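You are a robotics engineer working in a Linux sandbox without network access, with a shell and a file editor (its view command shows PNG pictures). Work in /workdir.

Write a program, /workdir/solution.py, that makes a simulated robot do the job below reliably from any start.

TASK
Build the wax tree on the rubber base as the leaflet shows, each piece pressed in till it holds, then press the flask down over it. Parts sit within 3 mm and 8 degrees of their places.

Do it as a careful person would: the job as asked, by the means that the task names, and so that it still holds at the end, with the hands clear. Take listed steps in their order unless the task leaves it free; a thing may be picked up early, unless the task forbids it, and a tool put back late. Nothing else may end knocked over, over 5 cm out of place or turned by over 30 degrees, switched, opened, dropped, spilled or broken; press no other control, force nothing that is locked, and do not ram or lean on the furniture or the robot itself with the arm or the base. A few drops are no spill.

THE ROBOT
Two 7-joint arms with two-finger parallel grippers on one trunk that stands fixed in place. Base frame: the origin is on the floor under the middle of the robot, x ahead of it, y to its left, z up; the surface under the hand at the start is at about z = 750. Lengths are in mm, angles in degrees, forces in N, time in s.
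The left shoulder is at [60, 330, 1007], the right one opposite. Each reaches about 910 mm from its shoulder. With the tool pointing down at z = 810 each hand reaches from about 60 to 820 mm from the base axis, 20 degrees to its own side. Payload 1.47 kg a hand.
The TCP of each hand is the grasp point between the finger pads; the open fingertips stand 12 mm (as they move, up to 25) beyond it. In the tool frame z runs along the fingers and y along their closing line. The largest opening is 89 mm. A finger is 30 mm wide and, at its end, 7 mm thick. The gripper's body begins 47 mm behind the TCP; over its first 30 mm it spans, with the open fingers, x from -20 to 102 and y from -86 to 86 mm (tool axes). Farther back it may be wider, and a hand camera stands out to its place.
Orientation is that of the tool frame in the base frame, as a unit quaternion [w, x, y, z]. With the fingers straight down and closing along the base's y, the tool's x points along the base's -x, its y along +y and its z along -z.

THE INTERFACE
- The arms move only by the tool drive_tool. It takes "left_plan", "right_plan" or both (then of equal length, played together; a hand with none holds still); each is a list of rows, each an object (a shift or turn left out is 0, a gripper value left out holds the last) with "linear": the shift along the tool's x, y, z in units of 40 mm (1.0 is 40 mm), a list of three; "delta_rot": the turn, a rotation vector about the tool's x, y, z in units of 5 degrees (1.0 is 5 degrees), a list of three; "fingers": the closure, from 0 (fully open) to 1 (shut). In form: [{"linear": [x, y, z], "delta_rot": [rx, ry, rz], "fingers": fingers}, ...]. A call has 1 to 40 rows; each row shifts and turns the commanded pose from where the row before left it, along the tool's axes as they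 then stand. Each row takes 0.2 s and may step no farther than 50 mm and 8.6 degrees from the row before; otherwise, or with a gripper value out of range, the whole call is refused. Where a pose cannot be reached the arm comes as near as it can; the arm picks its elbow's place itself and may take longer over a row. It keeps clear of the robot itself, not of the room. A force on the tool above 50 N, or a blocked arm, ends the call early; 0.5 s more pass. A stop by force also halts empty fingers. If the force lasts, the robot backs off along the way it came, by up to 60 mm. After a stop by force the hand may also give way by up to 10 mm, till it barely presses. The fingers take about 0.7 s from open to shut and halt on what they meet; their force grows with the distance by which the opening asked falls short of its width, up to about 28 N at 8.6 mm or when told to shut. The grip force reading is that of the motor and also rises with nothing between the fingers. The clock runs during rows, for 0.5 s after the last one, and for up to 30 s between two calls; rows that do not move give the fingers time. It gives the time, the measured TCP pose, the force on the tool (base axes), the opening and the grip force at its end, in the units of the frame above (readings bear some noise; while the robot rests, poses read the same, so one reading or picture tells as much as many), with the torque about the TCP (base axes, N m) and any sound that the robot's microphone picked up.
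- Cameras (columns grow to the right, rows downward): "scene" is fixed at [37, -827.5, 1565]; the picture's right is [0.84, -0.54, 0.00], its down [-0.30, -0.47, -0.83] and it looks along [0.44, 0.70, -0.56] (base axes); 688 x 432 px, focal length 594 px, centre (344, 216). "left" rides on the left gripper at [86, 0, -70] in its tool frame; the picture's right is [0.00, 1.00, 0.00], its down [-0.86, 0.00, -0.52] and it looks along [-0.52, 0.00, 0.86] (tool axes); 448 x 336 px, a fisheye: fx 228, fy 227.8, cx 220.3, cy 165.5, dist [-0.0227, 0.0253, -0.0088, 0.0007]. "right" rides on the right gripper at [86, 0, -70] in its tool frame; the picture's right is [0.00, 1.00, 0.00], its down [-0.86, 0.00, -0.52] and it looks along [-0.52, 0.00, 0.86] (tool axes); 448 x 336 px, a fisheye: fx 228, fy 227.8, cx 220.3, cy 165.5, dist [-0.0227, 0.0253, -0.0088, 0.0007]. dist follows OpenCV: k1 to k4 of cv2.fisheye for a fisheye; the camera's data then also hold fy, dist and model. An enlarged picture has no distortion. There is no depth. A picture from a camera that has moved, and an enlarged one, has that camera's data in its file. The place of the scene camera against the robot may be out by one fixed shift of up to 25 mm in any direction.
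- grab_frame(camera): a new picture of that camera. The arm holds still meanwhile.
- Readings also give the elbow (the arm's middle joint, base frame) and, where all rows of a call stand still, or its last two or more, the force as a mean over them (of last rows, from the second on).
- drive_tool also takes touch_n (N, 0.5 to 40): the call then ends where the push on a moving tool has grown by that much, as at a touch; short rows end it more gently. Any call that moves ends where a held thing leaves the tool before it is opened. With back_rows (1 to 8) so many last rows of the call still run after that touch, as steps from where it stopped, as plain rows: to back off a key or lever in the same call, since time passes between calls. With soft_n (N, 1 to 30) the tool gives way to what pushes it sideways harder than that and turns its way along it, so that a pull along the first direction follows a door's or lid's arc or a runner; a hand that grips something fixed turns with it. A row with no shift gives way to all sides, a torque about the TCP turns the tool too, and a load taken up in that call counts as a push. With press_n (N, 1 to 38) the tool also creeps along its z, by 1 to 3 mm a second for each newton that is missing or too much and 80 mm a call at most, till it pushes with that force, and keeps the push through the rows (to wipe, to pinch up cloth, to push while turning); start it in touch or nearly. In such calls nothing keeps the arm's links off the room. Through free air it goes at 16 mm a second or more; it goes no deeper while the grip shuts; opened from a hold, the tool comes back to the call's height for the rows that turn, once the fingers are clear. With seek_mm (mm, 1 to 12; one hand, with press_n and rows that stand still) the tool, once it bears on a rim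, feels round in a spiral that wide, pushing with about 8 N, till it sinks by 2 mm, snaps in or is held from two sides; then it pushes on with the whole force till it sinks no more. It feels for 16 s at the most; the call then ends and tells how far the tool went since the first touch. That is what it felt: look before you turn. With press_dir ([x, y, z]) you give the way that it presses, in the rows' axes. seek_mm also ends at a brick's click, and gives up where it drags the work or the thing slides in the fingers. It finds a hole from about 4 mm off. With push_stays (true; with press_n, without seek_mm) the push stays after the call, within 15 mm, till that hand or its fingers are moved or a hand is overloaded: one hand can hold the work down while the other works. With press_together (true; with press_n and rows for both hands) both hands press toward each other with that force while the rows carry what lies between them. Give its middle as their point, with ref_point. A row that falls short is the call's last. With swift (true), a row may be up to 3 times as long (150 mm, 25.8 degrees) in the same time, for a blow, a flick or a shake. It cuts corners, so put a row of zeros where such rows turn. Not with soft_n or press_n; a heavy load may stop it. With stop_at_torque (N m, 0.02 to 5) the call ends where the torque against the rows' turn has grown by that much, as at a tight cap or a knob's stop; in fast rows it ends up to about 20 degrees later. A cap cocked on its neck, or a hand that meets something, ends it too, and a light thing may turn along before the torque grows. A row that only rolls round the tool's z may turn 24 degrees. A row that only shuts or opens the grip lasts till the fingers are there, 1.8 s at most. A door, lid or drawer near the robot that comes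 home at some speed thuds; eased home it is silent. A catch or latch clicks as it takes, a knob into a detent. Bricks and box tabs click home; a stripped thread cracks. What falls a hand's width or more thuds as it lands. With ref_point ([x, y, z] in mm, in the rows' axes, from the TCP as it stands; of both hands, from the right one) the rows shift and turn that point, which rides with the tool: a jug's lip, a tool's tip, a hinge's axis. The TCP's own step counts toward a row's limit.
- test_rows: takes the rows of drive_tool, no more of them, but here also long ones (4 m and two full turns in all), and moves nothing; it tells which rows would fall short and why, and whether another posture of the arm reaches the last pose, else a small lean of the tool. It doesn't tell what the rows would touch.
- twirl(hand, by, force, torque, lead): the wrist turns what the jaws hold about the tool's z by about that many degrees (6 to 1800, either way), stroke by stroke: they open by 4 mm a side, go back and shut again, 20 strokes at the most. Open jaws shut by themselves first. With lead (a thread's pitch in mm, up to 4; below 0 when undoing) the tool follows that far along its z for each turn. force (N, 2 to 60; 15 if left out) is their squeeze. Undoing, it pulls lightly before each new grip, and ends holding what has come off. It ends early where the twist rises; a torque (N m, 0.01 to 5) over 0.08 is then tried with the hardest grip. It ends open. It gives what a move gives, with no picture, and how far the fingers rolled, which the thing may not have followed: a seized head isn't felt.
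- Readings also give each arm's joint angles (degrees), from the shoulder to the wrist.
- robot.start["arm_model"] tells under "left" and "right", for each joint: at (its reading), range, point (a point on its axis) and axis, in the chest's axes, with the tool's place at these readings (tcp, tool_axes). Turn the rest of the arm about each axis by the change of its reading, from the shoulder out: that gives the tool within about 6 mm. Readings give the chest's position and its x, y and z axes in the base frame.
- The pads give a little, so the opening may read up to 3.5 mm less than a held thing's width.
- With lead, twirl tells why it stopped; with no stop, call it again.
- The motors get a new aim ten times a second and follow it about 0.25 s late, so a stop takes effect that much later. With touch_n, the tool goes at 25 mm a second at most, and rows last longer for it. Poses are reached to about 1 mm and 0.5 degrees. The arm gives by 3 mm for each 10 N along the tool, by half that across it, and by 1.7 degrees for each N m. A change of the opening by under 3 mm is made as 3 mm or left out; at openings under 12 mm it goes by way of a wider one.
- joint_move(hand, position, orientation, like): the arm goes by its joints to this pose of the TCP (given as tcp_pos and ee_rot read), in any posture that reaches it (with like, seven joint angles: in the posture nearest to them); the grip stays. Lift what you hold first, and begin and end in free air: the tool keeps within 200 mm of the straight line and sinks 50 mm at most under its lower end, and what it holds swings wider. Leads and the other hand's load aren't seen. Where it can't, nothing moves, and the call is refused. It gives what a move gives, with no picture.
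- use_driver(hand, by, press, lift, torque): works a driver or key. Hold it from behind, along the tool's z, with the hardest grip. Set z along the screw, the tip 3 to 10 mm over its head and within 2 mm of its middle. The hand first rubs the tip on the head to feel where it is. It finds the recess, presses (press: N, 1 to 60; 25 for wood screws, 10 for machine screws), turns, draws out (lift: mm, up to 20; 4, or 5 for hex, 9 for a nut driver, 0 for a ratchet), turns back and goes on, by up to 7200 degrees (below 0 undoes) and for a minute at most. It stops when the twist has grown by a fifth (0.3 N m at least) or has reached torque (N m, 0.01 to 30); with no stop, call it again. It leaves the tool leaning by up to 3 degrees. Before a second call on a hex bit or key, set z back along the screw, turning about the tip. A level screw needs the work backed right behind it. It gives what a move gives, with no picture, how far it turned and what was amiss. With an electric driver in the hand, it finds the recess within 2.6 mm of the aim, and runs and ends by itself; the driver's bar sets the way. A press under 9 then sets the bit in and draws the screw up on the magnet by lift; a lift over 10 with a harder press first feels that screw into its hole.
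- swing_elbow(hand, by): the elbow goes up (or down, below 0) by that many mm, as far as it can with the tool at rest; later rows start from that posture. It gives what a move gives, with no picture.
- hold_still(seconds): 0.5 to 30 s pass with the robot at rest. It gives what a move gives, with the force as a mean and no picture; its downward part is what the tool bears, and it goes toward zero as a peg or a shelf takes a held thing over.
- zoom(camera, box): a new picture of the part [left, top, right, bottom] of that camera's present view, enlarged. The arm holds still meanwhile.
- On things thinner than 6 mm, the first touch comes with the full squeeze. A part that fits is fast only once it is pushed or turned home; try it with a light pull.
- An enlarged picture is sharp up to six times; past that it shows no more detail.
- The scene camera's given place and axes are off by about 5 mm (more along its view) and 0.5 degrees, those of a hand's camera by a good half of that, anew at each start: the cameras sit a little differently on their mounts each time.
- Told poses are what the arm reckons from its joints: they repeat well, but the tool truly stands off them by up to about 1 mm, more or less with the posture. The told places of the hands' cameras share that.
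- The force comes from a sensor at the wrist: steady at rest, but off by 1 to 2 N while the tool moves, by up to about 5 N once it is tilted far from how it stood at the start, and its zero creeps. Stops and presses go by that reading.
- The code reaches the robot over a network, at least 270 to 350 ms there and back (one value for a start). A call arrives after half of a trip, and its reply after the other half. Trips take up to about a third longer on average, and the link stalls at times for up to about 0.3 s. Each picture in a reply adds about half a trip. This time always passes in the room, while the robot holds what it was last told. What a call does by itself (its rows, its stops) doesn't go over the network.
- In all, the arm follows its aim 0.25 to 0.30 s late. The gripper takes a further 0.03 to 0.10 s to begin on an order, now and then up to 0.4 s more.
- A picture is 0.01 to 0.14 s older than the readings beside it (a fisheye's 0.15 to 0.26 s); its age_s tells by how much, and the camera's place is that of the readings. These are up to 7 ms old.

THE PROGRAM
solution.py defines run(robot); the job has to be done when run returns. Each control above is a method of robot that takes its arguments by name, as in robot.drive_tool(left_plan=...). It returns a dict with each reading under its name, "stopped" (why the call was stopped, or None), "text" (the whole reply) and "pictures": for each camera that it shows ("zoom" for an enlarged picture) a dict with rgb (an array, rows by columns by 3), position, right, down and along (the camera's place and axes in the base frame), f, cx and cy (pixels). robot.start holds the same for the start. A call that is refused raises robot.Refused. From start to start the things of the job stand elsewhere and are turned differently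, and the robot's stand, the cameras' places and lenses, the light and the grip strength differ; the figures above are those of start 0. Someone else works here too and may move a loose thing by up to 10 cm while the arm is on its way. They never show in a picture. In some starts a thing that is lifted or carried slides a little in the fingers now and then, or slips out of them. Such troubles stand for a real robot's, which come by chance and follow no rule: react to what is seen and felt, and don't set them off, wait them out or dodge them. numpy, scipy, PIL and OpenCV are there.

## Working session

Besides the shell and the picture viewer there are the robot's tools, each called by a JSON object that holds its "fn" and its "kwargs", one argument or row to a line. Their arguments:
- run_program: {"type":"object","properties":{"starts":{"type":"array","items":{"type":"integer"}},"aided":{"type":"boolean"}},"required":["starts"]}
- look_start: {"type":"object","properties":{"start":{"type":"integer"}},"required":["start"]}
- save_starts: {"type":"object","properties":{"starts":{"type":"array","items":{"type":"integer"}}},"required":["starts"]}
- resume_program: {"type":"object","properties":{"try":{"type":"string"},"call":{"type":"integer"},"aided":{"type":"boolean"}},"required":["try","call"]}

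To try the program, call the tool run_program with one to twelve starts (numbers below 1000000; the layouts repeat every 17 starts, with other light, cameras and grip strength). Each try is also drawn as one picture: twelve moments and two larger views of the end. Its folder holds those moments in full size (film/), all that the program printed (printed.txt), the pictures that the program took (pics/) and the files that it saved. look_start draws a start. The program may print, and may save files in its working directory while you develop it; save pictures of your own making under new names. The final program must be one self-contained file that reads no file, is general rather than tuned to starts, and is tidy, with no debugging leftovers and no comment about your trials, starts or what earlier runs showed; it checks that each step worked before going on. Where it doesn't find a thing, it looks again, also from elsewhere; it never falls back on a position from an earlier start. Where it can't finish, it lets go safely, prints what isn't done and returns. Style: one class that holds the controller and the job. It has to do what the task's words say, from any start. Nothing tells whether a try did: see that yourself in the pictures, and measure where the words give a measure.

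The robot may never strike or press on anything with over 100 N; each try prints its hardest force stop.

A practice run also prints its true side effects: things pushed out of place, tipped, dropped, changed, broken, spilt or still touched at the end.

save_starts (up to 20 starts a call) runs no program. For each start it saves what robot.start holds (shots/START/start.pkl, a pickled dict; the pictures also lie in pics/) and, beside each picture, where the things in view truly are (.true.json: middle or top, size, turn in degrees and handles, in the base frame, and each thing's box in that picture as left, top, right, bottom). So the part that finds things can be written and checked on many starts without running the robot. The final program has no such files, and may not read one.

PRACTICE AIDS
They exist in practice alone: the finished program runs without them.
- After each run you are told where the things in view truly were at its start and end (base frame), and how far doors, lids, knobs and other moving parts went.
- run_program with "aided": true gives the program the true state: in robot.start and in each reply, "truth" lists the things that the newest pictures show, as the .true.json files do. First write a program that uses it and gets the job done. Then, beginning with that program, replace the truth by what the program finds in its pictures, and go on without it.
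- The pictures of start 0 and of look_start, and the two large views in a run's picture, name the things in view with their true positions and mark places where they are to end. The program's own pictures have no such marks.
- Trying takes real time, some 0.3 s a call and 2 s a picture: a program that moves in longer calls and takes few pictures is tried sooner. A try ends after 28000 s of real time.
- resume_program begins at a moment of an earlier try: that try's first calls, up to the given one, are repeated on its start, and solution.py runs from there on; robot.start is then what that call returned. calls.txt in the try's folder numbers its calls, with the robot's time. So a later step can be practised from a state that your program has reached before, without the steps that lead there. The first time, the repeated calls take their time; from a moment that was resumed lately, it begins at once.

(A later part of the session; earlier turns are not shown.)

```bash
cd /workdir && cat src/e3_plan.py src/e4_handle.py
```

```text
    # ------------------------------------------------------------ planning

    def plan(self, thing, goals, choose=grasps):
        """The best hand and grasp to take a thing from where it lies to one of the goal poses; None if there is none."""
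        ways = choose(thing)
        if not ways:
            return None
        tools = np.array([way.tool for way in ways])
        others, own = self.obstacles(without=thing), apply(thing.pose, thing.shape.skin)
        room = self.swept_room([tools @ shift(-back * Z) for back in (0, 15, 35)], ways[0].opening, np.vstack([others, own]))
        usable = np.flatnonzero((room > LEAST_ROOM) & (clearance(tools, ways[0].width + 2, own) > 0))
        options = []
        for hand in self.hands if len(usable) else []:
            taking, comfort = self.working_postures(hand, tools[usable])
            merit = np.array([ways[index].merit for index in usable]) + room_merit(room[usable])
            option = self.placing(hand, thing.kind, inverse(thing.pose) @ tools[usable], ways[0].width, goals, others, merit, comfort)
            if option:
                options.append(Record(**vars(option), grasp=ways[usable[option.index]], choose=choose,
                                      taking=taking[option.index], room=room[usable[option.index]]))
        return max(options, key=lambda option: option.merit + 1.5 * option.hand.side, default=None)

    def placing(self, hand, kind, holds, width, goals, points, merit=(0,), comfort=(90,)):
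        """The best of the ways to bring a part, with the tool at one of these holds on it, to one of the goals."""
        hold, goal = (index.ravel() for index in np.indices((len(holds), len(goals))))
        places = goals[goal] @ holds[hold]
        fitting = (places[:, 2, 2] < 0.05) & (places[:, 2, 0] > -0.55) & (np.take(comfort, hold) >= LEAST_EASE)
        hold, goal, places = hold[fitting], goal[fitting], places[fitting]
        if not len(places):
            return None
        room = self.swept_room([places, shift(12 * Z) @ places, places @ shift(-15 * Z)], release_opening(width), points)
        merit = np.take(merit, hold) + room_merit(room)
        ranked = np.flatnonzero(room > LEAST_ROOM)
        ranked = ranked[np.argsort(-merit[ranked], kind='stable')]
        for batch in (ranked[first:first + 120] for first in range(0, len(ranked), 120)):
            joints, easy = self.working_postures(hand, places[batch], 170 if kind == 'flask' else 70)
            easy = np.minimum(easy, np.take(comfort, hold[batch]))
            total = np.where(easy >= LEAST_EASE, merit[batch] + 0.3 * np.minimum(easy, 15), -np.inf)
            if np.isfinite(total.max()):
                best = batch[total.argmax()]
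                return Record(hand=hand, index=hold[best], goal=goals[goal[best]], putting=joints[total.argmax()],
                              merit=total.max(), there=room[best], comfort=easy[total.argmax()])
        return None

    def swept_room(self, stages, opening, points):
        """The least room that each tool pose has over the stages of its way."""
        least = np.full(len(stages[0]), np.inf)
        for tools in stages:
            free = least > 0
            if free.any():
                least[free] = np.minimum(least[free], self.room(tools[free], opening, points))
        return least

    def working_postures(self, hand, tools, rise=70):
        """Postures for these poses, and their ease there and a little higher up."""
        joints, comfort = postures(hand.arm, tools, self.wall)
        higher, reached = solve_arm(hand.arm, shift(rise * Z) @ tools, joints, 12)
        return joints, np.minimum(comfort, np.where(reached, ease(hand.arm, higher, self.wall), -1000))

    def ease_from_above(self, spot, yaws):
        """For each yaw how easily a hand comes down on a spot with its fingers closing along that yaw."""
        pitches = np.array([0, 15, 30] * 2)
        tools = np.array([shift(spot) @ turn(Z, yaw + side) @ turn(Y, pitch) @ turn(Y, 180)
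                          for yaw in yaws for side, pitch in zip([90] * 3 + [-90] * 3, pitches)])
        comfort = np.max([self.working_postures(hand, tools)[1] + 2 * hand.side for hand in self.hands], axis=0)
        comfort = np.minimum(comfort, self.room(tools, 20, np.zeros((1, 3)), 30))
        return (np.minimum(comfort, 15).reshape(len(yaws), -1) - 0.1 * pitches).max(axis=1)

    def best_heading(self):
        """The heading of the tree that is nearest to the leaflet's and has all its cups within easy reach."""
        yaws = np.arange(-90, 90, 10)
        comfort = np.min([self.ease_from_above(apply(self.tree.pose, cup + 135 * Z), yaws) for cup in CUPS], axis=0)
        return yaws[np.argmax(comfort - 0.03 * np.abs(yaws))]

    def seat(self, number):
        """The pose, on the base, of the part of that number."""
        bearer, place = SEATS[number]
        return self.tree.parts[bearer][1] @ shift(place)

    def seats(self, number, period):
        """The poses of a part in the seat of that number, turned by each multiple of the period."""
        return np.array([self.tree.pose @ self.seat(number) @ turn(Z, yaw) for yaw in range(0, 360, period)])

    def rests(self, kind, number):
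        """The poses in which a part may be left loosely in a seat, to be taken again from above."""
        goals = shift(min(DEPTHS[kind] / 3, 6) * Z) @ self.seats(number, 15)
        if kind not in RINGS:
            return goals
        comfort = self.ease_from_above(goals[0, :3, 3] + 45 * Z, [heading(goal[:3, 0]) for goal in goals])
        return goals[comfort >= min(comfort.max() - 2, 8)]

    def routes(self, thing):
        """The moves that bring a thing on, the best first: their aim, seat, grasps and goal poses."""
        kind, number = thing.kind, len(self.tree.parts)
        if stands(thing):
            homes = self.seats(number, max(thing.shape.period, 15))
            if thing.seat == number:
                yield 'home', number, grasps, homes[[np.argmax(homes[:, :3, 0] @ thing.pose[:3, 0])]]
            yield 'home', number, grasps, homes
        if thing.seat:
            return
        spares = [later for later in range(len(SEATS) - 1, number, -1) if SEATS[later][0] == SEATS[number][0] and kind in RINGS]
        for seat in [number] * (kind != 'flask') + [later for later in spares if BUILD_ORDER[later] in RINGS]:
            for choose in [grasps] + [rough_grasps] * bool(stands(thing)):
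                yield 'seat', seat, choose, self.rests(kind, seat)
        if not (kind in RINGS and stands(thing)):
            for choose in (grasps, rough_grasps, peg_grasps):
                yield 'table', None, choose, self.free_places(thing)

    def route(self, thing):
        """The plan for a thing's next move; None if it has none."""
        for aim, seat, choose, goals in self.routes(thing):
            plan = self.plan(thing, goals, choose)
            if plan:
                return Record(**vars(plan), aim=aim, seat=seat, goals=goals)
        return None

    def free_places(self, thing):
        """Poses of a thing as it lies, or of the flask on end, on clear spots of the table that both hands reach."""
        points = self.obstacles(without=thing)
        nearest = MAP[board_cells(self.wood)][:, 0].min(initial=520) + 30
        spots = np.array([(x, y, TABLE) for x in np.arange(max(nearest, 380), 660, 20) for y in range(-200, 330, 20)])
        gaps = cKDTree(points[::3, :2]).query(spots[:, :2])[0]
        merit = np.minimum(gaps, 85) - 0.05 * np.linalg.norm(spots[:, :2] - (500, 100), axis=1)
        merit[np.linalg.norm((spots - middle(thing))[:, :2], axis=1) < 30] -= 25
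        level = shift([*-middle(thing)[:2], -lowest(thing)]) @ thing.pose
        poses = [turn(Z, yaw - heading(thing.pose[:3, 2])) @ level for yaw in (0, -40, 40)]
        if thing.kind == 'flask':
            poses = [turn(Z, yaw) @ end for yaw in range(0, 360, 30) for end in FLASK_ENDS]
        goals = []
        for _ in range(3):
            spot = spots[merit.argmax()]
            merit[np.linalg.norm(spots - spot, axis=1) < 70] = -np.inf
            goals += [shift(spot) @ pose for pose in poses]
        return np.array(goals)

    # ------------------------------------------------------------ watching the work

    def held_body(self, hand, view, doubt):
        """The hand's load, as a body that may have slid or swung between the pads by so much."""
        load = hand.load
        centre = view.tool @ shift(load.spot)
        return body([(load.shape, shift(-load.spot) @ load.grip)], centre, doubt * load.play, centre[:3, :3])

    def holds(self, hand):
        return hand.load is not None and hand.opening > hand.load.width / 2

    def examine(self, hand, doubt=1.0):
        """Finds how the load sits between the fingers; tells whether it is still there."""
        load = hand.load
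        view = self.look(hand, apply(hand.pose @ load.grip, load.shape.middle), 3 * load.shape.middle[2])
        held = self.held_body(hand, view, doubt)
        fit([held], [view], narrowing(4 * doubt))
        load.grip = inverse(view.tool) @ held.pose @ held.parts[0][1]
        return self.holds(hand)

    def fit_tree(self, view, doubt, others=()):
        """Fits the tree, which may have slid by so much, along with other bodies; tells whether it is there."""
        tree = self.tree
        before = tree.pose
        tree.pose, tree.doubt = upright(before, [*before[:2, 3], TABLE]), np.array([doubt, doubt, 0.3, 0.1, 0.1, doubt])
        seated = [thing for thing in self.things if thing.seat]
        for thing in seated:
            thing.doubt = np.array([doubt, doubt, 0.5, 3, 3, 8])
        fit([tree, *seated, *others], [view], narrowing(3 * doubt))
        for thing in seated:
            thing.pose = upright(thing.pose, apply(tree.pose @ self.seat(thing.seat), LOOSE * Z))
        return tree.match > 0.45

    def sight_up(self, hand, size, doubt, slip=0.5):
        """Fits the load and the tree in one picture; tells whether both are there."""
        load = hand.load
        view = self.look(hand, (hand.pose @ load.grip)[:3, 3], size + 80 * (load.kind == 'flask'))
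        held = self.held_body(hand, view, slip)
        there = self.fit_tree(view, doubt, [held])
        load.grip = inverse(view.tool) @ held.pose @ held.parts[0][1]
        return there and self.holds(hand)

    def tree_stays(self, hand):
        """Whether the tree is still in its place, as far as the loaded hand's camera can tell."""
        view = self.look(hand, apply(self.tree.pose, 50 * Z), 200)
        return self.fit_tree(view, 4, [self.held_body(hand, view, 0)]) or self.tree.count < 80

    def search_tree(self, hands):
        """Looks from above for the tree, which may have been moved and turned; tells whether it was found."""
        before = self.tree.pose
        for hand, offset in itertools.product(hands, SURVEY_OFFSETS):
            spot = before[:3, 3] + np.multiply(offset, [1, 1, 0])
            self.park(self.other(hand))
            if not self.overlook(hand, spot):
                continue
            view = self.look(hand, spot, 420)
            screen_off(view, self.leaflet_screens())
            found = upright(before, find_base(view).pose[:3, 3])
            guesses = [body(self.tree.parts, found @ turn(Z, yaw), (3, 3, 0.3, 0.1, 0.1, 6)) for yaw in range(-180, 180, 12)]
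            for guess in guesses:
                fit([guess], [view], (5, 3, 2))
            best = max(guesses, key=lambda guess: guess.match - 3e-4 * abs(difference(before, guess.pose)[5]))
            if best.match > 0.5:
                for thing in self.things:
                    thing.pose = best.pose @ inverse(before) @ thing.pose if thing.seat else thing.pose
                self.tree.pose = best.pose
                return self.fit_tree(self.look(hand, apply(best.pose, 50 * Z), 200), 2)
        return False

    def sight_thing(self, hand, thing, doubt):
        """Fits a thing afresh in a close picture; tells whether it still is about where it was."""
        before, view = thing.pose, self.look(hand, middle(thing), 3 * thing.shape.middle[2] + 20 + 40 * bool(thing.seat))
        if thing.seat:
            return self.fit_tree(view, doubt) and thing.match > 0.4
        thing.doubt = doubt * np.array([1, 1, 2, 3, 3, 3])
        fit([thing], [view], narrowing(4 * doubt))
        self.settle(thing, view)
        return thing.match > 0.5 and np.abs(difference(before, thing.pose)).max() < 15

    # ------------------------------------------------------------ handling

    def pick(self, thing, plan):
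        """Shuts the fingers on a thing as planned; tells whether they hold it."""
        hand, grasp = plan.hand, plan.grasp
        self.park(self.other(hand))
        if not self.cruise(hand, grasp.tool @ shift(-45 * Z), plan.taking):
            return False
        self.set_opening(hand, grasp.opening)
        if not self.come_down(hand, grasp.tool @ shift(-45 * Z)):
            return False
        for back, doubt in ((15, 2), (2 * grasp.rests, 0.7)):
            if not self.sight_thing(hand, thing, doubt):
                return False
            grasp = min(plan.choose(thing), key=lambda other: np.abs(difference(grasp.tool, other.tool)).sum())
            if not self.glide(hand, grasp.tool @ shift(-back * Z), step=12 if back > 2 else 4):
                return False
        if grasp.rests:
            self.lower(hand, 5, step=0.5)
        spot = apply(inverse(hand.pose), grasp.spot) * [1, 0, 1]
        grip = shift(spot - apply(inverse(grasp.tool), grasp.spot)) @ inverse(grasp.tool) @ thing.pose
        self.set_opening(hand, 0)
        play = np.array([1, 0.1, 1, 0.3, 3, 0.3] if thing.kind in RINGS and grasp.width < 15 else [1, 0.3, 1, 3, 3, 3])
        hand.load = Record(kind=thing.kind, shape=thing.shape, width=grasp.width, spot=spot, grip=grip, play=play, source=thing.pose)
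        self.things = [other for other in self.things if other is not thing]
        return self.holds(hand)

    def lift(self, hand):
        """Lifts the load clear and sees how it sits; tells whether it came along."""
        return self.glide(hand, shift(25 * Z) @ hand.pose, step=5) and self.examine(hand)

    def twist(self, hand, goal):
        """Turns a load that stands in its seat to the goal's yaw; tells whether there was room for that."""
        now = hand.pose @ hand.load.grip
        axis, yaw = shift(now[:3, 3]), wrapped(heading(goal[:3, 0]) - heading(now[:3, 0]))
        tools = np.array([axis @ turn(Z, part) @ inverse(axis) @ hand.pose for part in np.linspace(0, yaw, int(abs(yaw) / 6.5) + 2)[1:]])
        joints, reached = solve_arm(hand.arm, tools, [hand.joints] * len(tools))
        return (reached.all() and ease(hand.arm, joints, self.wall).min() > 0
                and self.room(tools, hand.opening, self.obstacles()).min() > 0 and self.glide(hand, *tools))

    def insert(self, hand, number, goal, joints):
        """Brings the load into a seat, as far as the goal or as it goes without force; tells whether it is in."""
        load, place = hand.load, inverse(self.tree.pose) @ goal
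        depth = self.seat(number)[2, 3] + DEPTHS[load.kind] - place[2, 3]

        def over(height):
            return shift((depth + height) * Z) @ self.tree.pose @ place @ inverse(load.grip)

        def height():
            return (hand.pose @ load.grip)[2, 3] - (self.tree.pose @ place)[2, 3] - depth

        heights = (155, 100, 45, 6) if load.kind == 'flask' else (20, 6)
        if not (self.cruise(hand, over(heights[0]), joints) and self.tree_stays(hand) and self.come_down(hand, over(heights[0]))):
            return False
        for above, below in zip(heights, heights[1:]):
            if not (self.sight_up(hand, 130 + above, 2) and self.glide(hand, over(above), over(below), step=6, touch_n=TOUCH)):
                return False
        for _ in range(3):
            for _ in range(3):
                if not self.sight_up(hand, 90, 1):
                    return False
                miss = difference(hand.pose @ load.grip, over(2.5) @ load.grip)
                self.glide(hand, over(2.5), step=4)
                if np.abs(miss[:2]).max() < 0.5 and abs(miss[2]) < 1.5:
                    break
            self.lower(hand, height() + depth)
            if height() > -3.5:
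                self.push(hand, 8, seek_mm=4)
            if self.sight_up(hand, 90, 1.7, slip=1.5) and self.sits(hand, number):
                return True
            self.glide(hand, shift(max(6 - height(), 0) * Z) @ hand.pose, step=4)
            if not self.examine(hand, 2):
                return False
        return False

    def sits(self, hand, number):
        """Whether the load's lower end is well down in the seat of that number."""
        offset = (inverse(self.tree.pose @ self.seat(number)) @ hand.pose @ hand.load.grip)[:3, 3]
        return np.hypot(*offset[:2]) < 3 and -3 < offset[2] < DEPTHS[hand.load.kind] - 3

    def push(self, hand, force, **options):
        """Pushes straight down with that force; tells whether something snapped home."""
        return 'snap' in self.drive(hand, [{}] * 10, press_n=force, press_dir=(-hand.pose[2, :3]).tolist(), **options)['text']

    def press(self, hand):
        return any(self.push(hand, force) for force in PRESSES)

    def release(self, hand):
        """Opens the fingers a little and draws them back."""
        self.set_opening(hand, release_opening(hand.load.width))
        hand.load = None
        self.glide(hand, hand.pose @ shift(-30 * Z), step=8)

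    def set_down(self, hand, goal, joints):
        """Puts the load on the table; tells whether it got there."""
        load = hand.load
        if not (self.travel(hand, shift(15 * Z) @ goal @ inverse(load.grip), joints) and self.examine(hand)):
            return False
        self.glide(hand, shift(5 * Z) @ goal @ inverse(load.grip), step=5)
        self.lower(hand, 15)
        self.things.append(thing_at(load.kind, hand.pose @ load.grip, 1))
        self.release(hand)
        return True

    def recover(self, hand):
        """Frees the hand after a move that failed; what it still holds is put on the table."""
        if self.holds(hand):
            load = hand.load
            goals = self.free_places(thing_at(load.kind, load.source, 1))
            way = self.placing(hand, load.kind, inverse(load.grip)[None], load.width, goals, self.obstacles())
            if self.set_down(hand, *((way.goal, way.putting) if way else (goals[0], None))):
                return
        if hand.load:
            self.things.append(thing_at(hand.load.kind, laid(hand.load.kind, hand.pose[:3, 3], 0, 90), 1))
            self.release(hand)
```

```bash
cd /workdir && cat src/e5_job.py dev/harness.py dev/bias.py; cat lg.sh bad.sh sh.sh mk.sh
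```

```text
    # ------------------------------------------------------------ the job

    def locate(self, kind):
        """A loose thing of that kind, freshly seen from close by; None if it isn't where the map has it."""
        def snags(thing):
            return sum(np.linalg.norm(middle(thing) - spot) < 25 for spot in self.snags)

        thing = min((thing for thing in self.things if thing.kind == kind), key=lambda thing: (not thing.seat, snags(thing), -middle(thing)[1]))
        if thing.seat:
            return thing
        spot, known = middle(thing), self.things
        for hand in self.hands[::1 if spot[1] > -80 else -1]:
            self.park(self.other(hand))
            if self.overlook(hand, spot, aside=130 * (kind == 'flask')):
                for size in (420,) if kind == 'flask' else (190, 420):
                    self.refresh(self.look(hand, spot, size), flask=kind == 'flask')
                    seen = [other for other in self.things if other.kind == kind and not any(other is old for old in known)]
                    if seen:
                        return min(seen, key=lambda other: np.linalg.norm(middle(other) - spot))
                break
        self.things = [other for other in self.things if other is not thing]
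        return None

    def carry(self, hand, plan):
        """Lifts the load and brings it to a goal of the plan; tells whether it got there."""
        places = inverse(self.tree.pose) @ np.array([plan.goal, *plan.goals])
        if not self.lift(hand):
            return False
        for _ in range(3):
            load, goals = hand.load, self.tree.pose @ places
            way = self.placing(hand, load.kind, inverse(load.grip)[None], load.width, goals, self.obstacles())
            goal, joints = (way.goal, way.putting) if way else (goals[0], plan.putting)
            if plan.aim == 'table':
                return self.set_down(hand, goal, joints)
            if self.insert(hand, plan.seat, goal, joints):
                return True
            if not (self.holds(hand) and self.search_tree([self.other(hand), hand])):
                return False
            self.park(self.other(hand))
        return False

    def move(self, thing, plan):
        """Carries out one move of a thing; tells whether that went as planned."""
        hand, number = plan.hand, len(self.tree.parts)
        if not (self.pick(thing, plan) and (thing.seat == number and self.twist(hand, plan.goal) or self.carry(hand, plan))):
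            return False
        if plan.aim == 'table':
            return True
        snapped = plan.aim == 'home' and self.press(hand)
        pose = upright(hand.pose @ hand.load.grip, apply(self.tree.pose @ self.seat(plan.seat), LOOSE * Z))
        self.release(hand)
        part = thing_at(thing.kind, pose, 1)
        part.seat, part.parts = plan.seat, [(sunk(part.shape, DEPTHS[part.kind] * ('tier' not in part.kind)), np.eye(4))]
        self.things.append(part)
        there = self.sight_thing(hand, part, 1)
        if snapped or not there:
            self.things.pop()
        if snapped:
            yaw = heading(part.pose[:3, 0]) - heading(self.tree.pose[:3, 0])
            self.tree.parts.append((part.parts[0][0], upright(turn(Z, wrapped(yaw, part.shape.period)), self.seat(number)[:3, 3])))
        return snapped or there and plan.aim == 'seat'

    def add_part(self):
        """Puts the next part in its place; tells whether it is home."""
        number, kind = len(self.tree.parts), self.wanted()[0]
        for attempt in range(8):
            if not any(thing.kind == kind for thing in self.things):
                self.survey()
                continue
            thing = self.locate(kind)
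            plan = thing and self.route(thing)
            if thing and not (plan and self.move(thing, plan)):
                self.snags.append(middle(thing))
                if plan:
                    self.recover(plan.hand)
            if len(self.tree.parts) > number:
                return True
        return False

    def build(self):
        self.survey()
        base = self.locate('base')
        self.things = [thing for thing in self.things if thing is not base]
        self.tree = body([(SHAPES['base'], np.eye(4))], shift([*base.pose[:2, 3], TABLE]), 1)
        self.tree.pose = self.tree.pose @ turn(Z, self.best_heading())
        self.go_on()

    def go_on(self):
        while self.wanted() and self.add_part():
            pass


import time, pickle, traceback, sys
np.set_printoptions(precision=1, suppress=True, linewidth=170)
LOG = open('log.txt', 'w')
STATE = Record(t=0, n=0, truth=[], pics=0, save=True, calls=0, depth=0)
def say(*a):
    print('[%d %.0f]' % (STATE.calls, STATE.t) + ' ' * STATE.depth, *a, file=LOG); LOG.flush()
def overlay_save(view, placed, tag):
    k = 2
    im = cv2.resize(view.rgb[:, :, ::-1].copy(), None, fx=k, fy=k, interpolation=cv2.INTER_CUBIC)
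    for o in (outlines(view, placed) if placed else []):
        if len(o[0]):
            for u, v in project(view, o[0])[0]: cv2.circle(im, (int((u + .5) * k), int((v + .5) * k)), 1, (255, 255, 0), -1)
    cv2.putText(im, tag, (130, 28), 0, .9, (0, 255, 255), 2)
    cv2.imwrite('o%04d.jpg' % STATE.calls, im, [1, 85])
def watch(robot):
    for name in ('drive_tool', 'joint_move', 'zoom', 'grab_frame', 'hold_still', 'swing_elbow'):
        def wrap(f, name=name):
            def g(**k):
                try: r = f(**k)
                except robot.Refused as e:
                    say('!! REFUSED', name, str(e)[:300]); raise
                STATE.calls += 1; STATE.splits = 0; STATE.t = r.get('time_s', STATE.t); STATE.last = r
                if r.get('truth'): STATE.truth = r['truth']
                if r.get('stopped'):
                    s = r['stopped']; say(*(('touch', s[11:17]) if 'as much as was asked' in s else ('!! stopped', name, s[:160])))
                if k.get('seek_mm'): say('SEEK', r['text'][:r['text'].find('time_s')][-300:].replace('\n', ' '))
                for line in r.get('text', '').split('\n'):
                    if 'sound' in line.lower() or 'heard' in line.lower(): say(line[:200], k.get('press_n', ''))
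                return r
            return g
        setattr(robot, name, wrap(getattr(robot, name)))
def describe(t):
    return '%s %s tilt %.0f s%.2f m%.2f' % (t.kind, middle(t), angle_between(t.pose[:3, 2], Z), t.score, t.match)
_fit = fit
def fit(bodies, views, reaches=(3, 2, 1.2, 0.7, 0.5)):
    who = sys._getframe(1).f_code.co_name
    if who == 'fit_tree': who = sys._getframe(2).f_code.co_name
    before = [b.pose for b in bodies]
    _fit(bodies, views, reaches)
    if who not in ('recognise', 'calibrate', 'search_tree', 'find_base'):
        if STATE.save:
            for v in views: overlay_save(v, [(s, b.pose @ p) for b in bodies for s, p in b.parts], who)
        say('fit', who, *['| m%.2f n%d %s' % (b.match, b.count, ' '.join('%.1f' % x for x in (difference(p, b.pose).reshape(2, 3) @ b.axes).ravel())) for b, p in zip(bodies, before) if b.doubt.any()])
def trace(b, *names):
    for name in names:
        def wrap(f, name=name):
            def g(*a, **k):
                t = time.time(); STATE.depth += 1; r = f(*a, **k); STATE.depth -= 1
                h = [x for x in a if any(x is y for y in b.hands)] or [x.hand for x in a if hasattr(x, 'hand')]
                extra = '%s %s o%.1f F%s' % (h[0].name[0], h[0].pose[:3, 3], h[0].opening, h[0].force) if h else ''
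                if h and h[0].load and b.tree and name in ('lower', 'push', 'sits'):
                    extra += ' tip%s' % (inverse(b.tree.pose) @ h[0].pose @ h[0].load.grip)[:3, 3]
                if name == 'survey': extra = 'missing %d wall %.0f front %.0f' % (len(b.wanted()) - len(b.things), b.wall, b.front)
                if name == 'locate' and r: extra = describe(r)
                if name == 'route':
                    extra = a[0].kind + ('' if r is None else ' %s %s %s %s room %.1f %.1f ease %.0f z%s take%s put%s' % (r.aim, r.seat, r.choose.__name__, r.hand.name, r.room, r.there, r.comfort, (r.goal @ inverse(a[0].pose) @ r.grasp.tool)[:3, 2], np.int32(r.taking), np.int32(r.putting)))
                say(name, '!! False' if r is not None and not isinstance(r, Record) and not r and name not in ('lower', 'twist', 'push') else r if isinstance(r, (bool, np.bool_, str, type(None))) else '', extra, '(%.0fs)' % (time.time() - t))
                return r
            return g
        setattr(b, name, wrap(getattr(b, name)))
def checkpoints(b):
    def wrap(f):
        def g(*a):
            if len(b.snags) >= globals().get('MOST_SNAGS', 3): raise RuntimeError('snags')
            pickle.dump({k: v for k, v in vars(b).items() if k != 'robot' and not callable(v)}, open('state_%d.pkl' % STATE.calls, 'wb'))
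            say('=== part', len(b.tree.parts) if b.tree else 0, a[0]); return f(*a)
        return g
    b.locate = wrap(b.locate)
TRACED = 'route locate survey pick lift twist insert press lower set_down move search_tree recover push sits'.split()
def run(robot):
    watch(robot)
    try:
        if 'RESUME' in globals():
            b = object.__new__(WaxTreeBuilder); vars(b).update(pickle.loads(RESUME[1])); b.robot = robot; STATE.calls = RESUME[0]
        else: b = WaxTreeBuilder(robot)
        trace(b, *[n for n in TRACED if hasattr(b, n)]); checkpoints(b)
        if 'experiment' in globals(): experiment(b)
        else: b.go_on() if 'RESUME' in globals() else b.build()
    except Exception:
        say('!! ERROR', 'snags' if 'Error: snags' in traceback.format_exc() else traceback.format_exc()[-700:])
    say('END')
_lower = WaxTreeBuilder.lower
RND = np.random.default_rng(1)
def lower(self, hand, distance, step=0.7):
    if sys._getframe(2).f_code.co_name == 'insert' and not getattr(hand.load, 'biased', 0):
        hand.load.biased = 1; a = RND.uniform(0, 7); say('bias', np.degrees(a))
        self.glide(hand, shift([1.8 * np.cos(a), 1.8 * np.sin(a), 0]) @ hand.pose)
    return _lower(self, hand, distance, step)
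WaxTreeBuilder.lower = lower
#!/bin/bash
# ./lg.sh RUN -> compact log
grep -v "fit \|touch row\|lower \|lift True\|pick True\|insert True\|=== \|heard: snap\|twist True\|press True" /workdir/runs/$1/log.txt | cut -c1-${2:-190}
#!/bin/bash
# ./bad.sh RUN [context] -> only the trouble lines
grep -B${2:-0} "!!\|survey\|route None" /workdir/runs/$1/log.txt | grep -v "^--" | cut -c1-${3:-170}
#!/bin/bash
# ./sh.sh RUN cols width call... -> v/m.jpg
cd /workdir; r=$1; c=$2; w=$3; shift 3; f=""; for n in "$@"; do f="$f $(printf runs/$r/o%04d.jpg $n)"; done; python3 mont.py v/m.jpg $c $w $f
#!/bin/bash
# ./mk.sh [dev file]  -> solution.py
cd /workdir; cat src/*.py "$@" > solution.py
```

```bash
cd /workdir && cat src/a_geo.py src/b_shapes.py src/c_vision.py
```

```text
"""Builds the wax tree of the leaflet on its rubber base and presses the flask down over it."""
import itertools
from types import SimpleNamespace as Record

import cv2
import numpy as np
from scipy.linalg import block_diag
from scipy.spatial import ConvexHull, cKDTree
from scipy.spatial.transform import Rotation

X, Y, Z = np.eye(3)


# ---------------------------------------------------------------- poses (4 x 4 matrices, mm)

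def unit(vector):
    return np.asarray(vector, float) / np.linalg.norm(vector)


def frame(rotation=np.eye(3), origin=(0, 0, 0)):
    pose = np.eye(4)
    pose[:3, :3], pose[:3, 3] = rotation, origin
    return pose


def shift(vector):
    return frame(origin=vector)


def turn(axis, degrees):
    return frame(Rotation.from_rotvec(np.radians(degrees) * np.asarray(axis, float)).as_matrix())


def inverse(pose):
    return frame(pose[:3, :3].T, -pose[:3, :3].T @ pose[:3, 3])


def apply(pose, points):
    return np.asarray(points, float) @ pose[:3, :3].T + pose[:3, 3]


def difference(start, end):
    """The shift (mm) and rotation vector (degrees), in base axes, from one pose to another."""
    spin = Rotation.from_matrix(end[:3, :3] @ start[:3, :3].T).as_rotvec(degrees=True)
    return np.r_[end[:3, 3] - start[:3, 3], spin]


def nudged(pose, change):
    """The pose after a shift and a turn about its own origin, both in base axes."""
    spin = Rotation.from_rotvec(change[3:], degrees=True).as_matrix()
    return frame(spin @ pose[:3, :3], pose[:3, 3] + change[:3])


def upright(pose, origin):
    """The pose without its tilt, at another origin."""
    return shift(origin) @ turn(Z, heading(pose[:3, 0]))


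def between(low, high):
    """A pose straight over the low one, on the way up to the high one."""
    return shift(0.5 * (high[2, 3] - low[2, 3]) * Z) @ low


def heading(vector):
    return np.degrees(np.arctan2(vector[1], vector[0]))


def angle_between(first, second):
    return np.degrees(np.arccos(np.clip(unit(first) @ unit(second), -1, 1)))


def wrapped(degrees, period=360):
    return (degrees + period / 2) % period - period / 2


# ---------------------------------------------------------------- shapes (z up the axis; rings lie in y-z)

TABLE = 750.0
BOARD_HEIGHT = 14.0
RING_CENTRE = 23.7
RING_RADIUS = 10.2
CUP_CIRCLE = 27.0
CUP_HEIGHT = 14.5
PEG_DEPTH = 9.0
FLASK_RADIUS = 44.5
FLASK_LENGTH = 150.0
FLASK_ENDS = [np.eye(4), shift(FLASK_LENGTH * Z) @ turn(X, 180)]
FLASK_BAND = 22.0
FLASK_HOLES = 14
FLASK_HOLE_PITCH = 21.2
LEAFLET_WIDTH = 420.0
LEAFLET_LEAN = 20.0
LEAFLET_BOX = np.array([(-8, -215, -5), (5, 215, 310)])


def lathed(profile, sides=20):
    """The corners of a solid of revolution with this (radius, height) profile."""
    angles = np.linspace(0, 2 * np.pi, sides, endpoint=False)
    return np.array([(r * np.cos(a), r * np.sin(a), z) for r, z in profile for a in angles])


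def thinned(points, spacing):
    return points[np.unique(np.round(points / spacing), axis=0, return_index=True)[1]]


def lathed_skin(profile, spacing):
    """Points all over a surface of revolution."""
    rings = [spot for start, end in zip(profile, profile[1:])
             for spot in np.linspace(start, end, int(np.hypot(*np.subtract(end, start)) / spacing) + 2)]
    return np.vstack([lathed([spot], int(2 * np.pi * spot[0] / spacing) + 1) for spot in rings])


def solid(colour, pieces, skin=None, period=1):
    """A shape made of convex pieces, the same after each period of turn; a gripper has to keep clear of its skin."""
    ends = np.cumsum([len(piece) for piece in pieces])
    if skin is None:
        edges = np.vstack([piece[ConvexHull(piece).simplices[:, pair]] for piece in pieces for pair in ([0, 1], [1, 2], [2, 0])])
        skin = thinned(np.linspace(edges[:, 0], edges[:, 1], 20).reshape(-1, 3), 1.8)
    return Record(colour=colour, points=np.vstack(pieces), skin=skin, period=period, middle=np.vstack(pieces)[:, 2].max() / 2 * Z,
                  pieces=[np.arange(end - len(piece), end) for end, piece in zip(ends, pieces)])


def sunk(shape, depth):
    """What shows of a shape whose lower end is in a hole."""
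    return Record(**{**vars(shape), 'points': np.maximum(shape.points, [-np.inf, -np.inf, depth])})


def tier_shape(colour, shoulder, top):
    pieces = [lathed([(7.28, 0), (7.28, 12)]), lathed([(6.42, 12), (6.42, shoulder - 0.5), (5.9, shoulder)]), lathed(top)]
    cup = lathed([(4.67, 0), (4.67, CUP_HEIGHT)]) + CUP_CIRCLE * X
    arm = lathed([(2.63, 5), (2.63, CUP_CIRCLE - 2)], 10)[:, ::-1] + 2.9 * Z
    return solid(colour, pieces + [apply(turn(Z, 72 * k), piece) for k in range(5) for piece in (cup, arm)], period=72)


def ring_shape(colour, bore, sections, extras=()):
    """A ring on its peg; a section is its angle from the peg, half width, outer radius and bevel."""
    def section(angle):
        half, outer, bevel = (np.interp(abs(angle), *np.array(sections).T[[0, column]]) for column in (1, 2, 3))
        way = np.array([0, np.sin(np.radians(angle)), -np.cos(np.radians(angle))])
        return [side * x * X + r * way + RING_CENTRE * Z
                for side in (1, -1) for x, r in ((half, bore), (half, outer - bevel), (0.4 * half, outer))]
    angles = np.linspace(-180, 180, 17 if len(sections) > 6 else 25)
    pieces = [np.array(section(start) + section(end)) for start, end in zip(angles, angles[1:])]
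    return solid(colour, pieces + [lathed([(1.05, 0), (1.75, 0.8), (1.75, RING_CENTRE - 9.5)], 12), *extras], period=180)


def box_corners(low, high):
    return np.array([(x, y, z) for x in (low[0], high[0]) for y in (low[1], high[1]) for z in (low[2], high[2])], float)


SHAPES = {
    'base': solid('black', [lathed([(51.9, 0), (51.9, 21.2)], 48), lathed([(19, 6), (8, 24)])],
                  lathed_skin([(52, 0), (52, 21.2), (45, 21.2), (45, 6), (19, 6), (8, 24), (4, 24)], 3)),
    'stem': solid('red', [lathed([(2.75, 0), (3.9, 1), (3.9, 16.5)]),
                          lathed([(5.65, 16.5), (6.25, 17.1), (6.25, 29.4), (5.65, 30)]),
                          lathed([(3.9, 30), (3.9, 39), (2.75, 40)])]),
    'red tier': tier_shape('red', 46.4, [(3.93, 46.4), (3.93, 55.2), (3.1, 56)]),
    'yellow tier': tier_shape('yellow', 38, [(4.7, 38), (4.7, 46.2)]),
    'band': ring_shape('green', 8.75, [(22.5 * k, 2.7, 10.8 if k % 2 else 10.0, 0.25) for k in range(9)]),
    'signet': ring_shape('blue', 8.55, [(0, 1.3, 10.2, 0.45), (90, 1.4, 10.2, 0.5), (120, 1.65, 10.3, 0.5),
                                        (150, 3.2, 11.45, 0.3), (180, 4.95, 10.85, 0.3)],
                         [box_corners((-1.8, -1.8, 34), (1.8, 1.8, 36.8))]),
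    'dome': ring_shape('pink', 8.36, [(0, 1.6, 10.2, 0.3), (45, 1.7, 10.2, 0.3), (90, 2.2, 10.35, 0.5),
                                      (120, 3.3, 10.75, 0.5), (150, 5.4, 11.35, 1.1), (180, 6.0, 11.7, 1.1)]),
    'flask': solid('grey', [lathed([(FLASK_RADIUS, 0), (FLASK_RADIUS, FLASK_LENGTH)], 48)],
                   lathed_skin([(FLASK_RADIUS, 0), (FLASK_RADIUS, FLASK_LENGTH)], 5)),
}


# ---------------------------------------------------------------- pictures

# Shares of red and blue in a colour, once the table is balanced to grey.
HUES = {'grey': (0.333, 0.333), 'wood': (0.415, 0.24), 'yellow': (0.50, 0.125), 'red': (0.58, 0.20),
        'green': (0.25, 0.26), 'blue': (0.20, 0.51), 'pink': (0.44, 0.32)}
# For edges, where sheen makes a colour pale: its angle about grey, the half width of that, and the least strength.
TINTS = {'red': (-20, 19, 0.06), 'pink': (-7, 22, 0.05), 'yellow': (-53, 14, 0.18), 'green': (-139, 45, 0.045), 'blue': (127, 45, 0.07)}
COLOURS = [None, 'black', *HUES]


def make_view(picture, pose, balance):
    """An enlarged picture with its true camera pose, as hue and brightness."""
    rgb = cv2.GaussianBlur(picture['rgb'].astype(np.float32), (0, 0), 0.8) * np.float32(balance)
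    total = rgb.sum(axis=2) + 24
    return Record(pose=pose, f=picture['f'], centre=np.array([picture['cx'], picture['cy']]) - 0.5,
                  hue=(rgb[..., ::2] + 8) / total[..., None], light=rgb.mean(axis=2),
                  size=rgb.shape[:2], screens=[], doubt=0.0, likeness={}, rgb=picture['rgb'])


def likeness(view, colour):
    """For each pixel how much it is of that colour, from 0 to 1."""
    if colour not in view.likeness:
        if colour == 'black':
            share = 0.5 + 4 * (0.5 - view.light / np.percentile(view.light, 85))
            share = np.minimum(share, 2 * likeness(view, 'grey') + 0.2)
        else:
            own, share = np.float32(HUES[colour]), 1
            for other in (np.float32(hue) for name, hue in HUES.items() if name != colour):
                way = (own - other) / np.sum((own - other) ** 2)
                share = np.minimum(share, 2 * (view.hue @ way - other @ way) - 0.5)
        view.likeness[colour] = np.clip(share, 0, 1).astype(np.float32)
    return view.likeness[colour]


def tinted(view, colour, places):
    """How much the picture has a tint of that colour at these places; it falls by about 1 across a clear edge."""
    if colour == 'black':
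        return -1.2 * np.log(sample(view.light, places) + 10)
    angle, width, least = TINTS[colour]
    tint = (sample(view.hue, places) - 1 / 3) @ np.array([1, 1j]) * np.exp(-1j * np.radians(angle))
    return np.clip(0.5 + np.minimum((tint.real - least) / 0.05, (width - np.abs(np.angle(tint, deg=True))) / 10), 0, 1)


def project(view, points):
    """Pixel places and depths of points."""
    local = (points - view.pose[:3, 3]) @ view.pose[:3, :3]
    depth = np.maximum(local[..., 2], 1)
    return view.f * local[..., :2] / depth[..., None] + view.centre, depth


def sight(view, pixels):
    """Directions in which pixels are seen."""
    flat = (np.asarray(pixels, float) - view.centre) / view.f
    return np.concatenate([flat, np.ones_like(flat[..., :1])], axis=-1) @ view.pose[:3, :3].T


def at_height(view, pixels, height):
    """Where the lines of sight through pixels meet a level plane."""
    ray = sight(view, pixels)
    return view.pose[:3, 3] + ray * (height - view.pose[2, 3]) / np.minimum(ray[..., 2:], -1e-3)


def sample(image, pixels, nearest=False):
    places = np.float32(pixels).reshape(len(pixels), -1, 2)
    values = cv2.remap(image, places, None, cv2.INTER_NEAREST if nearest else cv2.INTER_LINEAR,
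                       borderMode=cv2.BORDER_REPLICATE)
    return values.reshape(pixels.shape[:-1] + image.shape[2:])


def in_picture(view, pixels, margin=0):
    return np.all((pixels >= margin) & (pixels < np.array(view.size[::-1]) - 1 - margin), axis=-1)


def screened(view, points):
    """Which points are hidden by one of the view's screens: boxes such as the fingers."""
    hidden = np.zeros(len(points), bool)
    for pose, low, high in view.screens:
        eye = apply(inverse(pose), view.pose[:3, 3])
        ray = apply(inverse(pose), points) - eye + 1e-9
        ends = np.stack([(low - eye) / ray, (high - eye) / ray])
        enter, leave = ends.min(axis=0).max(axis=1), ends.max(axis=0).min(axis=1)
        hidden |= (enter < leave) & (enter < 1) & (leave > 0)
    return hidden


def paint(view, placed):
    """Draws (shape, pose) pairs far to near: a picture of their numbers from 1, and each piece's hull."""
    hulls = []
    for number, (shape, pose) in enumerate(placed):
        pixels, depth = project(view, apply(pose, shape.points))
        pixels = np.float32(np.clip(pixels, -5000, 5000))
        for piece in shape.pieces:
            corners = piece[cv2.convexHull(pixels[piece], returnPoints=False)[:, 0]]
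            hulls.append((depth[piece].mean(), number, corners, pixels[corners]))
    numbers = np.zeros(view.size, np.uint8)
    for _, number, _, pixels in sorted(hulls, key=lambda hull: -hull[0]):
        cv2.fillConvexPoly(numbers, np.int32(np.round(pixels * 16)), number + 1, shift=4)
    return numbers, hulls


def outlines(view, placed):
    """For each placed shape the points of its outline that should show, and the outward normals."""
    numbers, hulls = paint(view, placed)
    colours = np.array([0] + [COLOURS.index(shape.colour) for shape, _ in placed])
    found = []
    for number, (shape, pose) in enumerate(placed):
        own = [hull for hull in hulls if hull[1] == number]
        first = np.concatenate([hull[2] for hull in own])
        second = np.concatenate([np.roll(hull[2], -1) for hull in own])
        start = np.concatenate([hull[3] for hull in own])
        edge = np.concatenate([np.roll(hull[3], -1, axis=0) for hull in own]) - start
        length = np.linalg.norm(edge, axis=1) + 1e-6
        run = np.cumsum(length)
        along = np.arange(1, run[-1], 3.0)
        which = np.searchsorted(run, along)
        part = 1 - ((run[which] - along) / length[which])[:, None]
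        pixels = start[which] + part * edge[which]
        normal = (edge[:, ::-1] * [1, -1] / length[:, None])[which]
        keep = np.flatnonzero(in_picture(view, pixels, 5))
        if len(keep):
            probes = pixels[keep, None] + np.array([-1.5, 1.6, 3, 4.5])[:, None] * normal[keep, None]
            probes = sample(numbers, probes, nearest=True)
            keep = keep[(probes[:, 0] == number + 1) & np.all(colours[probes[:, 1:]] != colours[number + 1], axis=1)]
        ends = first[which[keep]], second[which[keep]]
        points = apply(pose, shape.points[ends[0]] * (1 - part[keep]) + shape.points[ends[1]] * part[keep])
        shown = ~screened(view, points)
        found.append((points[shown], normal[keep][shown]))
    return found


def find_edges(view, colour, pixels, normals, reach):
    """How far along each normal the colour ends, in pixels, and whether it does so within reach."""
    steps = np.arange(-reach - 4, reach + 5)
    places = pixels[:, None] + steps[:, None] * normals[:, None]
    share = tinted(view, colour, places)
    drop = (share[:, 1:-7] + share[:, 2:-6] + share[:, 3:-5] - share[:, 5:-3] - share[:, 6:-2] - share[:, 7:-1]) / 3
    best = np.argmax(drop * (1 - 0.5 * np.abs(steps[4:-4]) / reach), axis=1)
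    rows = np.arange(len(best))
    window = places[rows[:, None], best[:, None] + np.arange(1, 8)]
    tone = sample(view.light, window)[..., None] if colour == 'black' else sample(view.hue, window)
    contrast = tone[:, :1] - tone[:, -1:]
    inside = np.sum((tone - tone[:, -1:]) * contrast, axis=2) / (np.sum(contrast ** 2, axis=2) + 1e-9)
    offset = steps[4:-4][best] - 3.5 + np.clip(inside, 0, 1).sum(axis=1)
    return offset, (drop[rows, best] > 0.4) & in_picture(view, window[:, 3], 3)


def body(parts, pose, doubt, axes=np.eye(3)):
    """A rigid group of (shape, pose in the group); doubt is the spread of its pose, in mm and degrees along the axes."""
    return Record(parts=parts, pose=pose, doubt=np.broadcast_to(np.array(doubt, float), 6), axes=axes, match=0.0, count=0)


def narrowing(reach):
    """Ever smaller reaches for a fit, from about this one on."""
    return [step for step in (12, 8, 5, 3, 2, 1.2, 0.7, 0.5) if step <= max(reach, 1.2)]


def fit(bodies, views, reaches=(3, 2, 1.2, 0.7, 0.5)):
    """Moves the bodies, and the views whose place is in doubt, till the outlines lie on the pictures' edges.

    Each round looks for edges within its reach (mm).  A body's match is the share of its outline that agrees.
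    """
    movers = bodies + views
    believed = [mover.pose for mover in movers]
    doubt = np.concatenate([one.doubt for one in bodies] + [[view.doubt] * 3 + [0] * 3 for view in views]) + 1e-4
    axes = block_diag(*[one.axes for one in bodies for _ in range(2)], np.eye(6 * len(views)))
    trust = axes @ np.diag(doubt ** -2) @ axes.T
    owners = [index for index, one in enumerate(bodies) for _ in one.parts]
    for reach in reaches:
        placed = [(shape, one.pose @ pose) for one in bodies for shape, pose in one.parts]
        slopes, gaps, spans, counts, whose = [np.zeros((0, len(doubt)))], [[]], [[]], np.zeros(len(bodies)), [[]]
        for column, view in enumerate(views, len(bodies)):
            for index, (shape, _), (points, normals) in zip(owners, placed, outlines(view, placed)):
                if not len(points) or shape.colour == 'grey':
                    continue
                pixels, depth = project(view, points)
                scale = depth.mean() / view.f
                offset, seen = find_edges(view, shape.colour, pixels, normals, int(np.clip(reach / scale, 3, 40)))
                slant = np.sum(normals * (pixels - view.centre), axis=1) / view.f
                push = np.c_[normals, -slant] @ view.pose[:3, :3].T
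                slope = np.zeros((len(points), len(doubt)))
                slope[:, 6 * index:6 * index + 3] = push
                slope[:, 6 * index + 3:6 * index + 6] = np.radians(np.cross(points - bodies[index].pose[:3, 3], push))
                slope[:, 6 * column:6 * column + 3] = -push
                slopes.append(slope[seen])
                gaps.append((offset * depth / view.f)[seen])
                spans.append(np.full(seen.sum(), max(0.25, 1.5 * scale)))
                whose.append(np.full(seen.sum(), index))
                counts[index] += len(points)
        slopes, gaps, spans, whose = map(np.concatenate, (slopes, gaps, spans, whose))
        drift = np.concatenate([difference(then, mover.pose) for then, mover in zip(believed, movers)])
        change = np.zeros(len(doubt))
        for tighten in (0.6, 0.4, 0.25, 0.2):
            weight = (1 + ((gaps - slopes @ change) / np.maximum(spans, tighten * reach)) ** 2) ** -2 / (2 * spans) ** 2
            change = np.linalg.solve((slopes.T * weight) @ slopes + trust, (slopes.T * weight) @ gaps - trust @ drift)
        for mover, step in zip(movers, change.reshape(-1, 6)):
            mover.pose = nudged(mover.pose, step)
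    agrees = np.abs(gaps - slopes @ change) < 1.5 * spans
    for index, one in enumerate(bodies):
        one.count = counts[index]
        one.match = np.sum(agrees & (whose == index)) / max(counts[index], 1)
        shape, pose = one.parts[0]
        if shape.colour == 'grey':
            flask = fit_flask(views[0], edge_field(views[0]), one.pose @ pose, one.doubt, one.pose[:3, 3], one.axes)
            one.pose, one.match = flask.pose @ inverse(pose), 2 * flask.match
```

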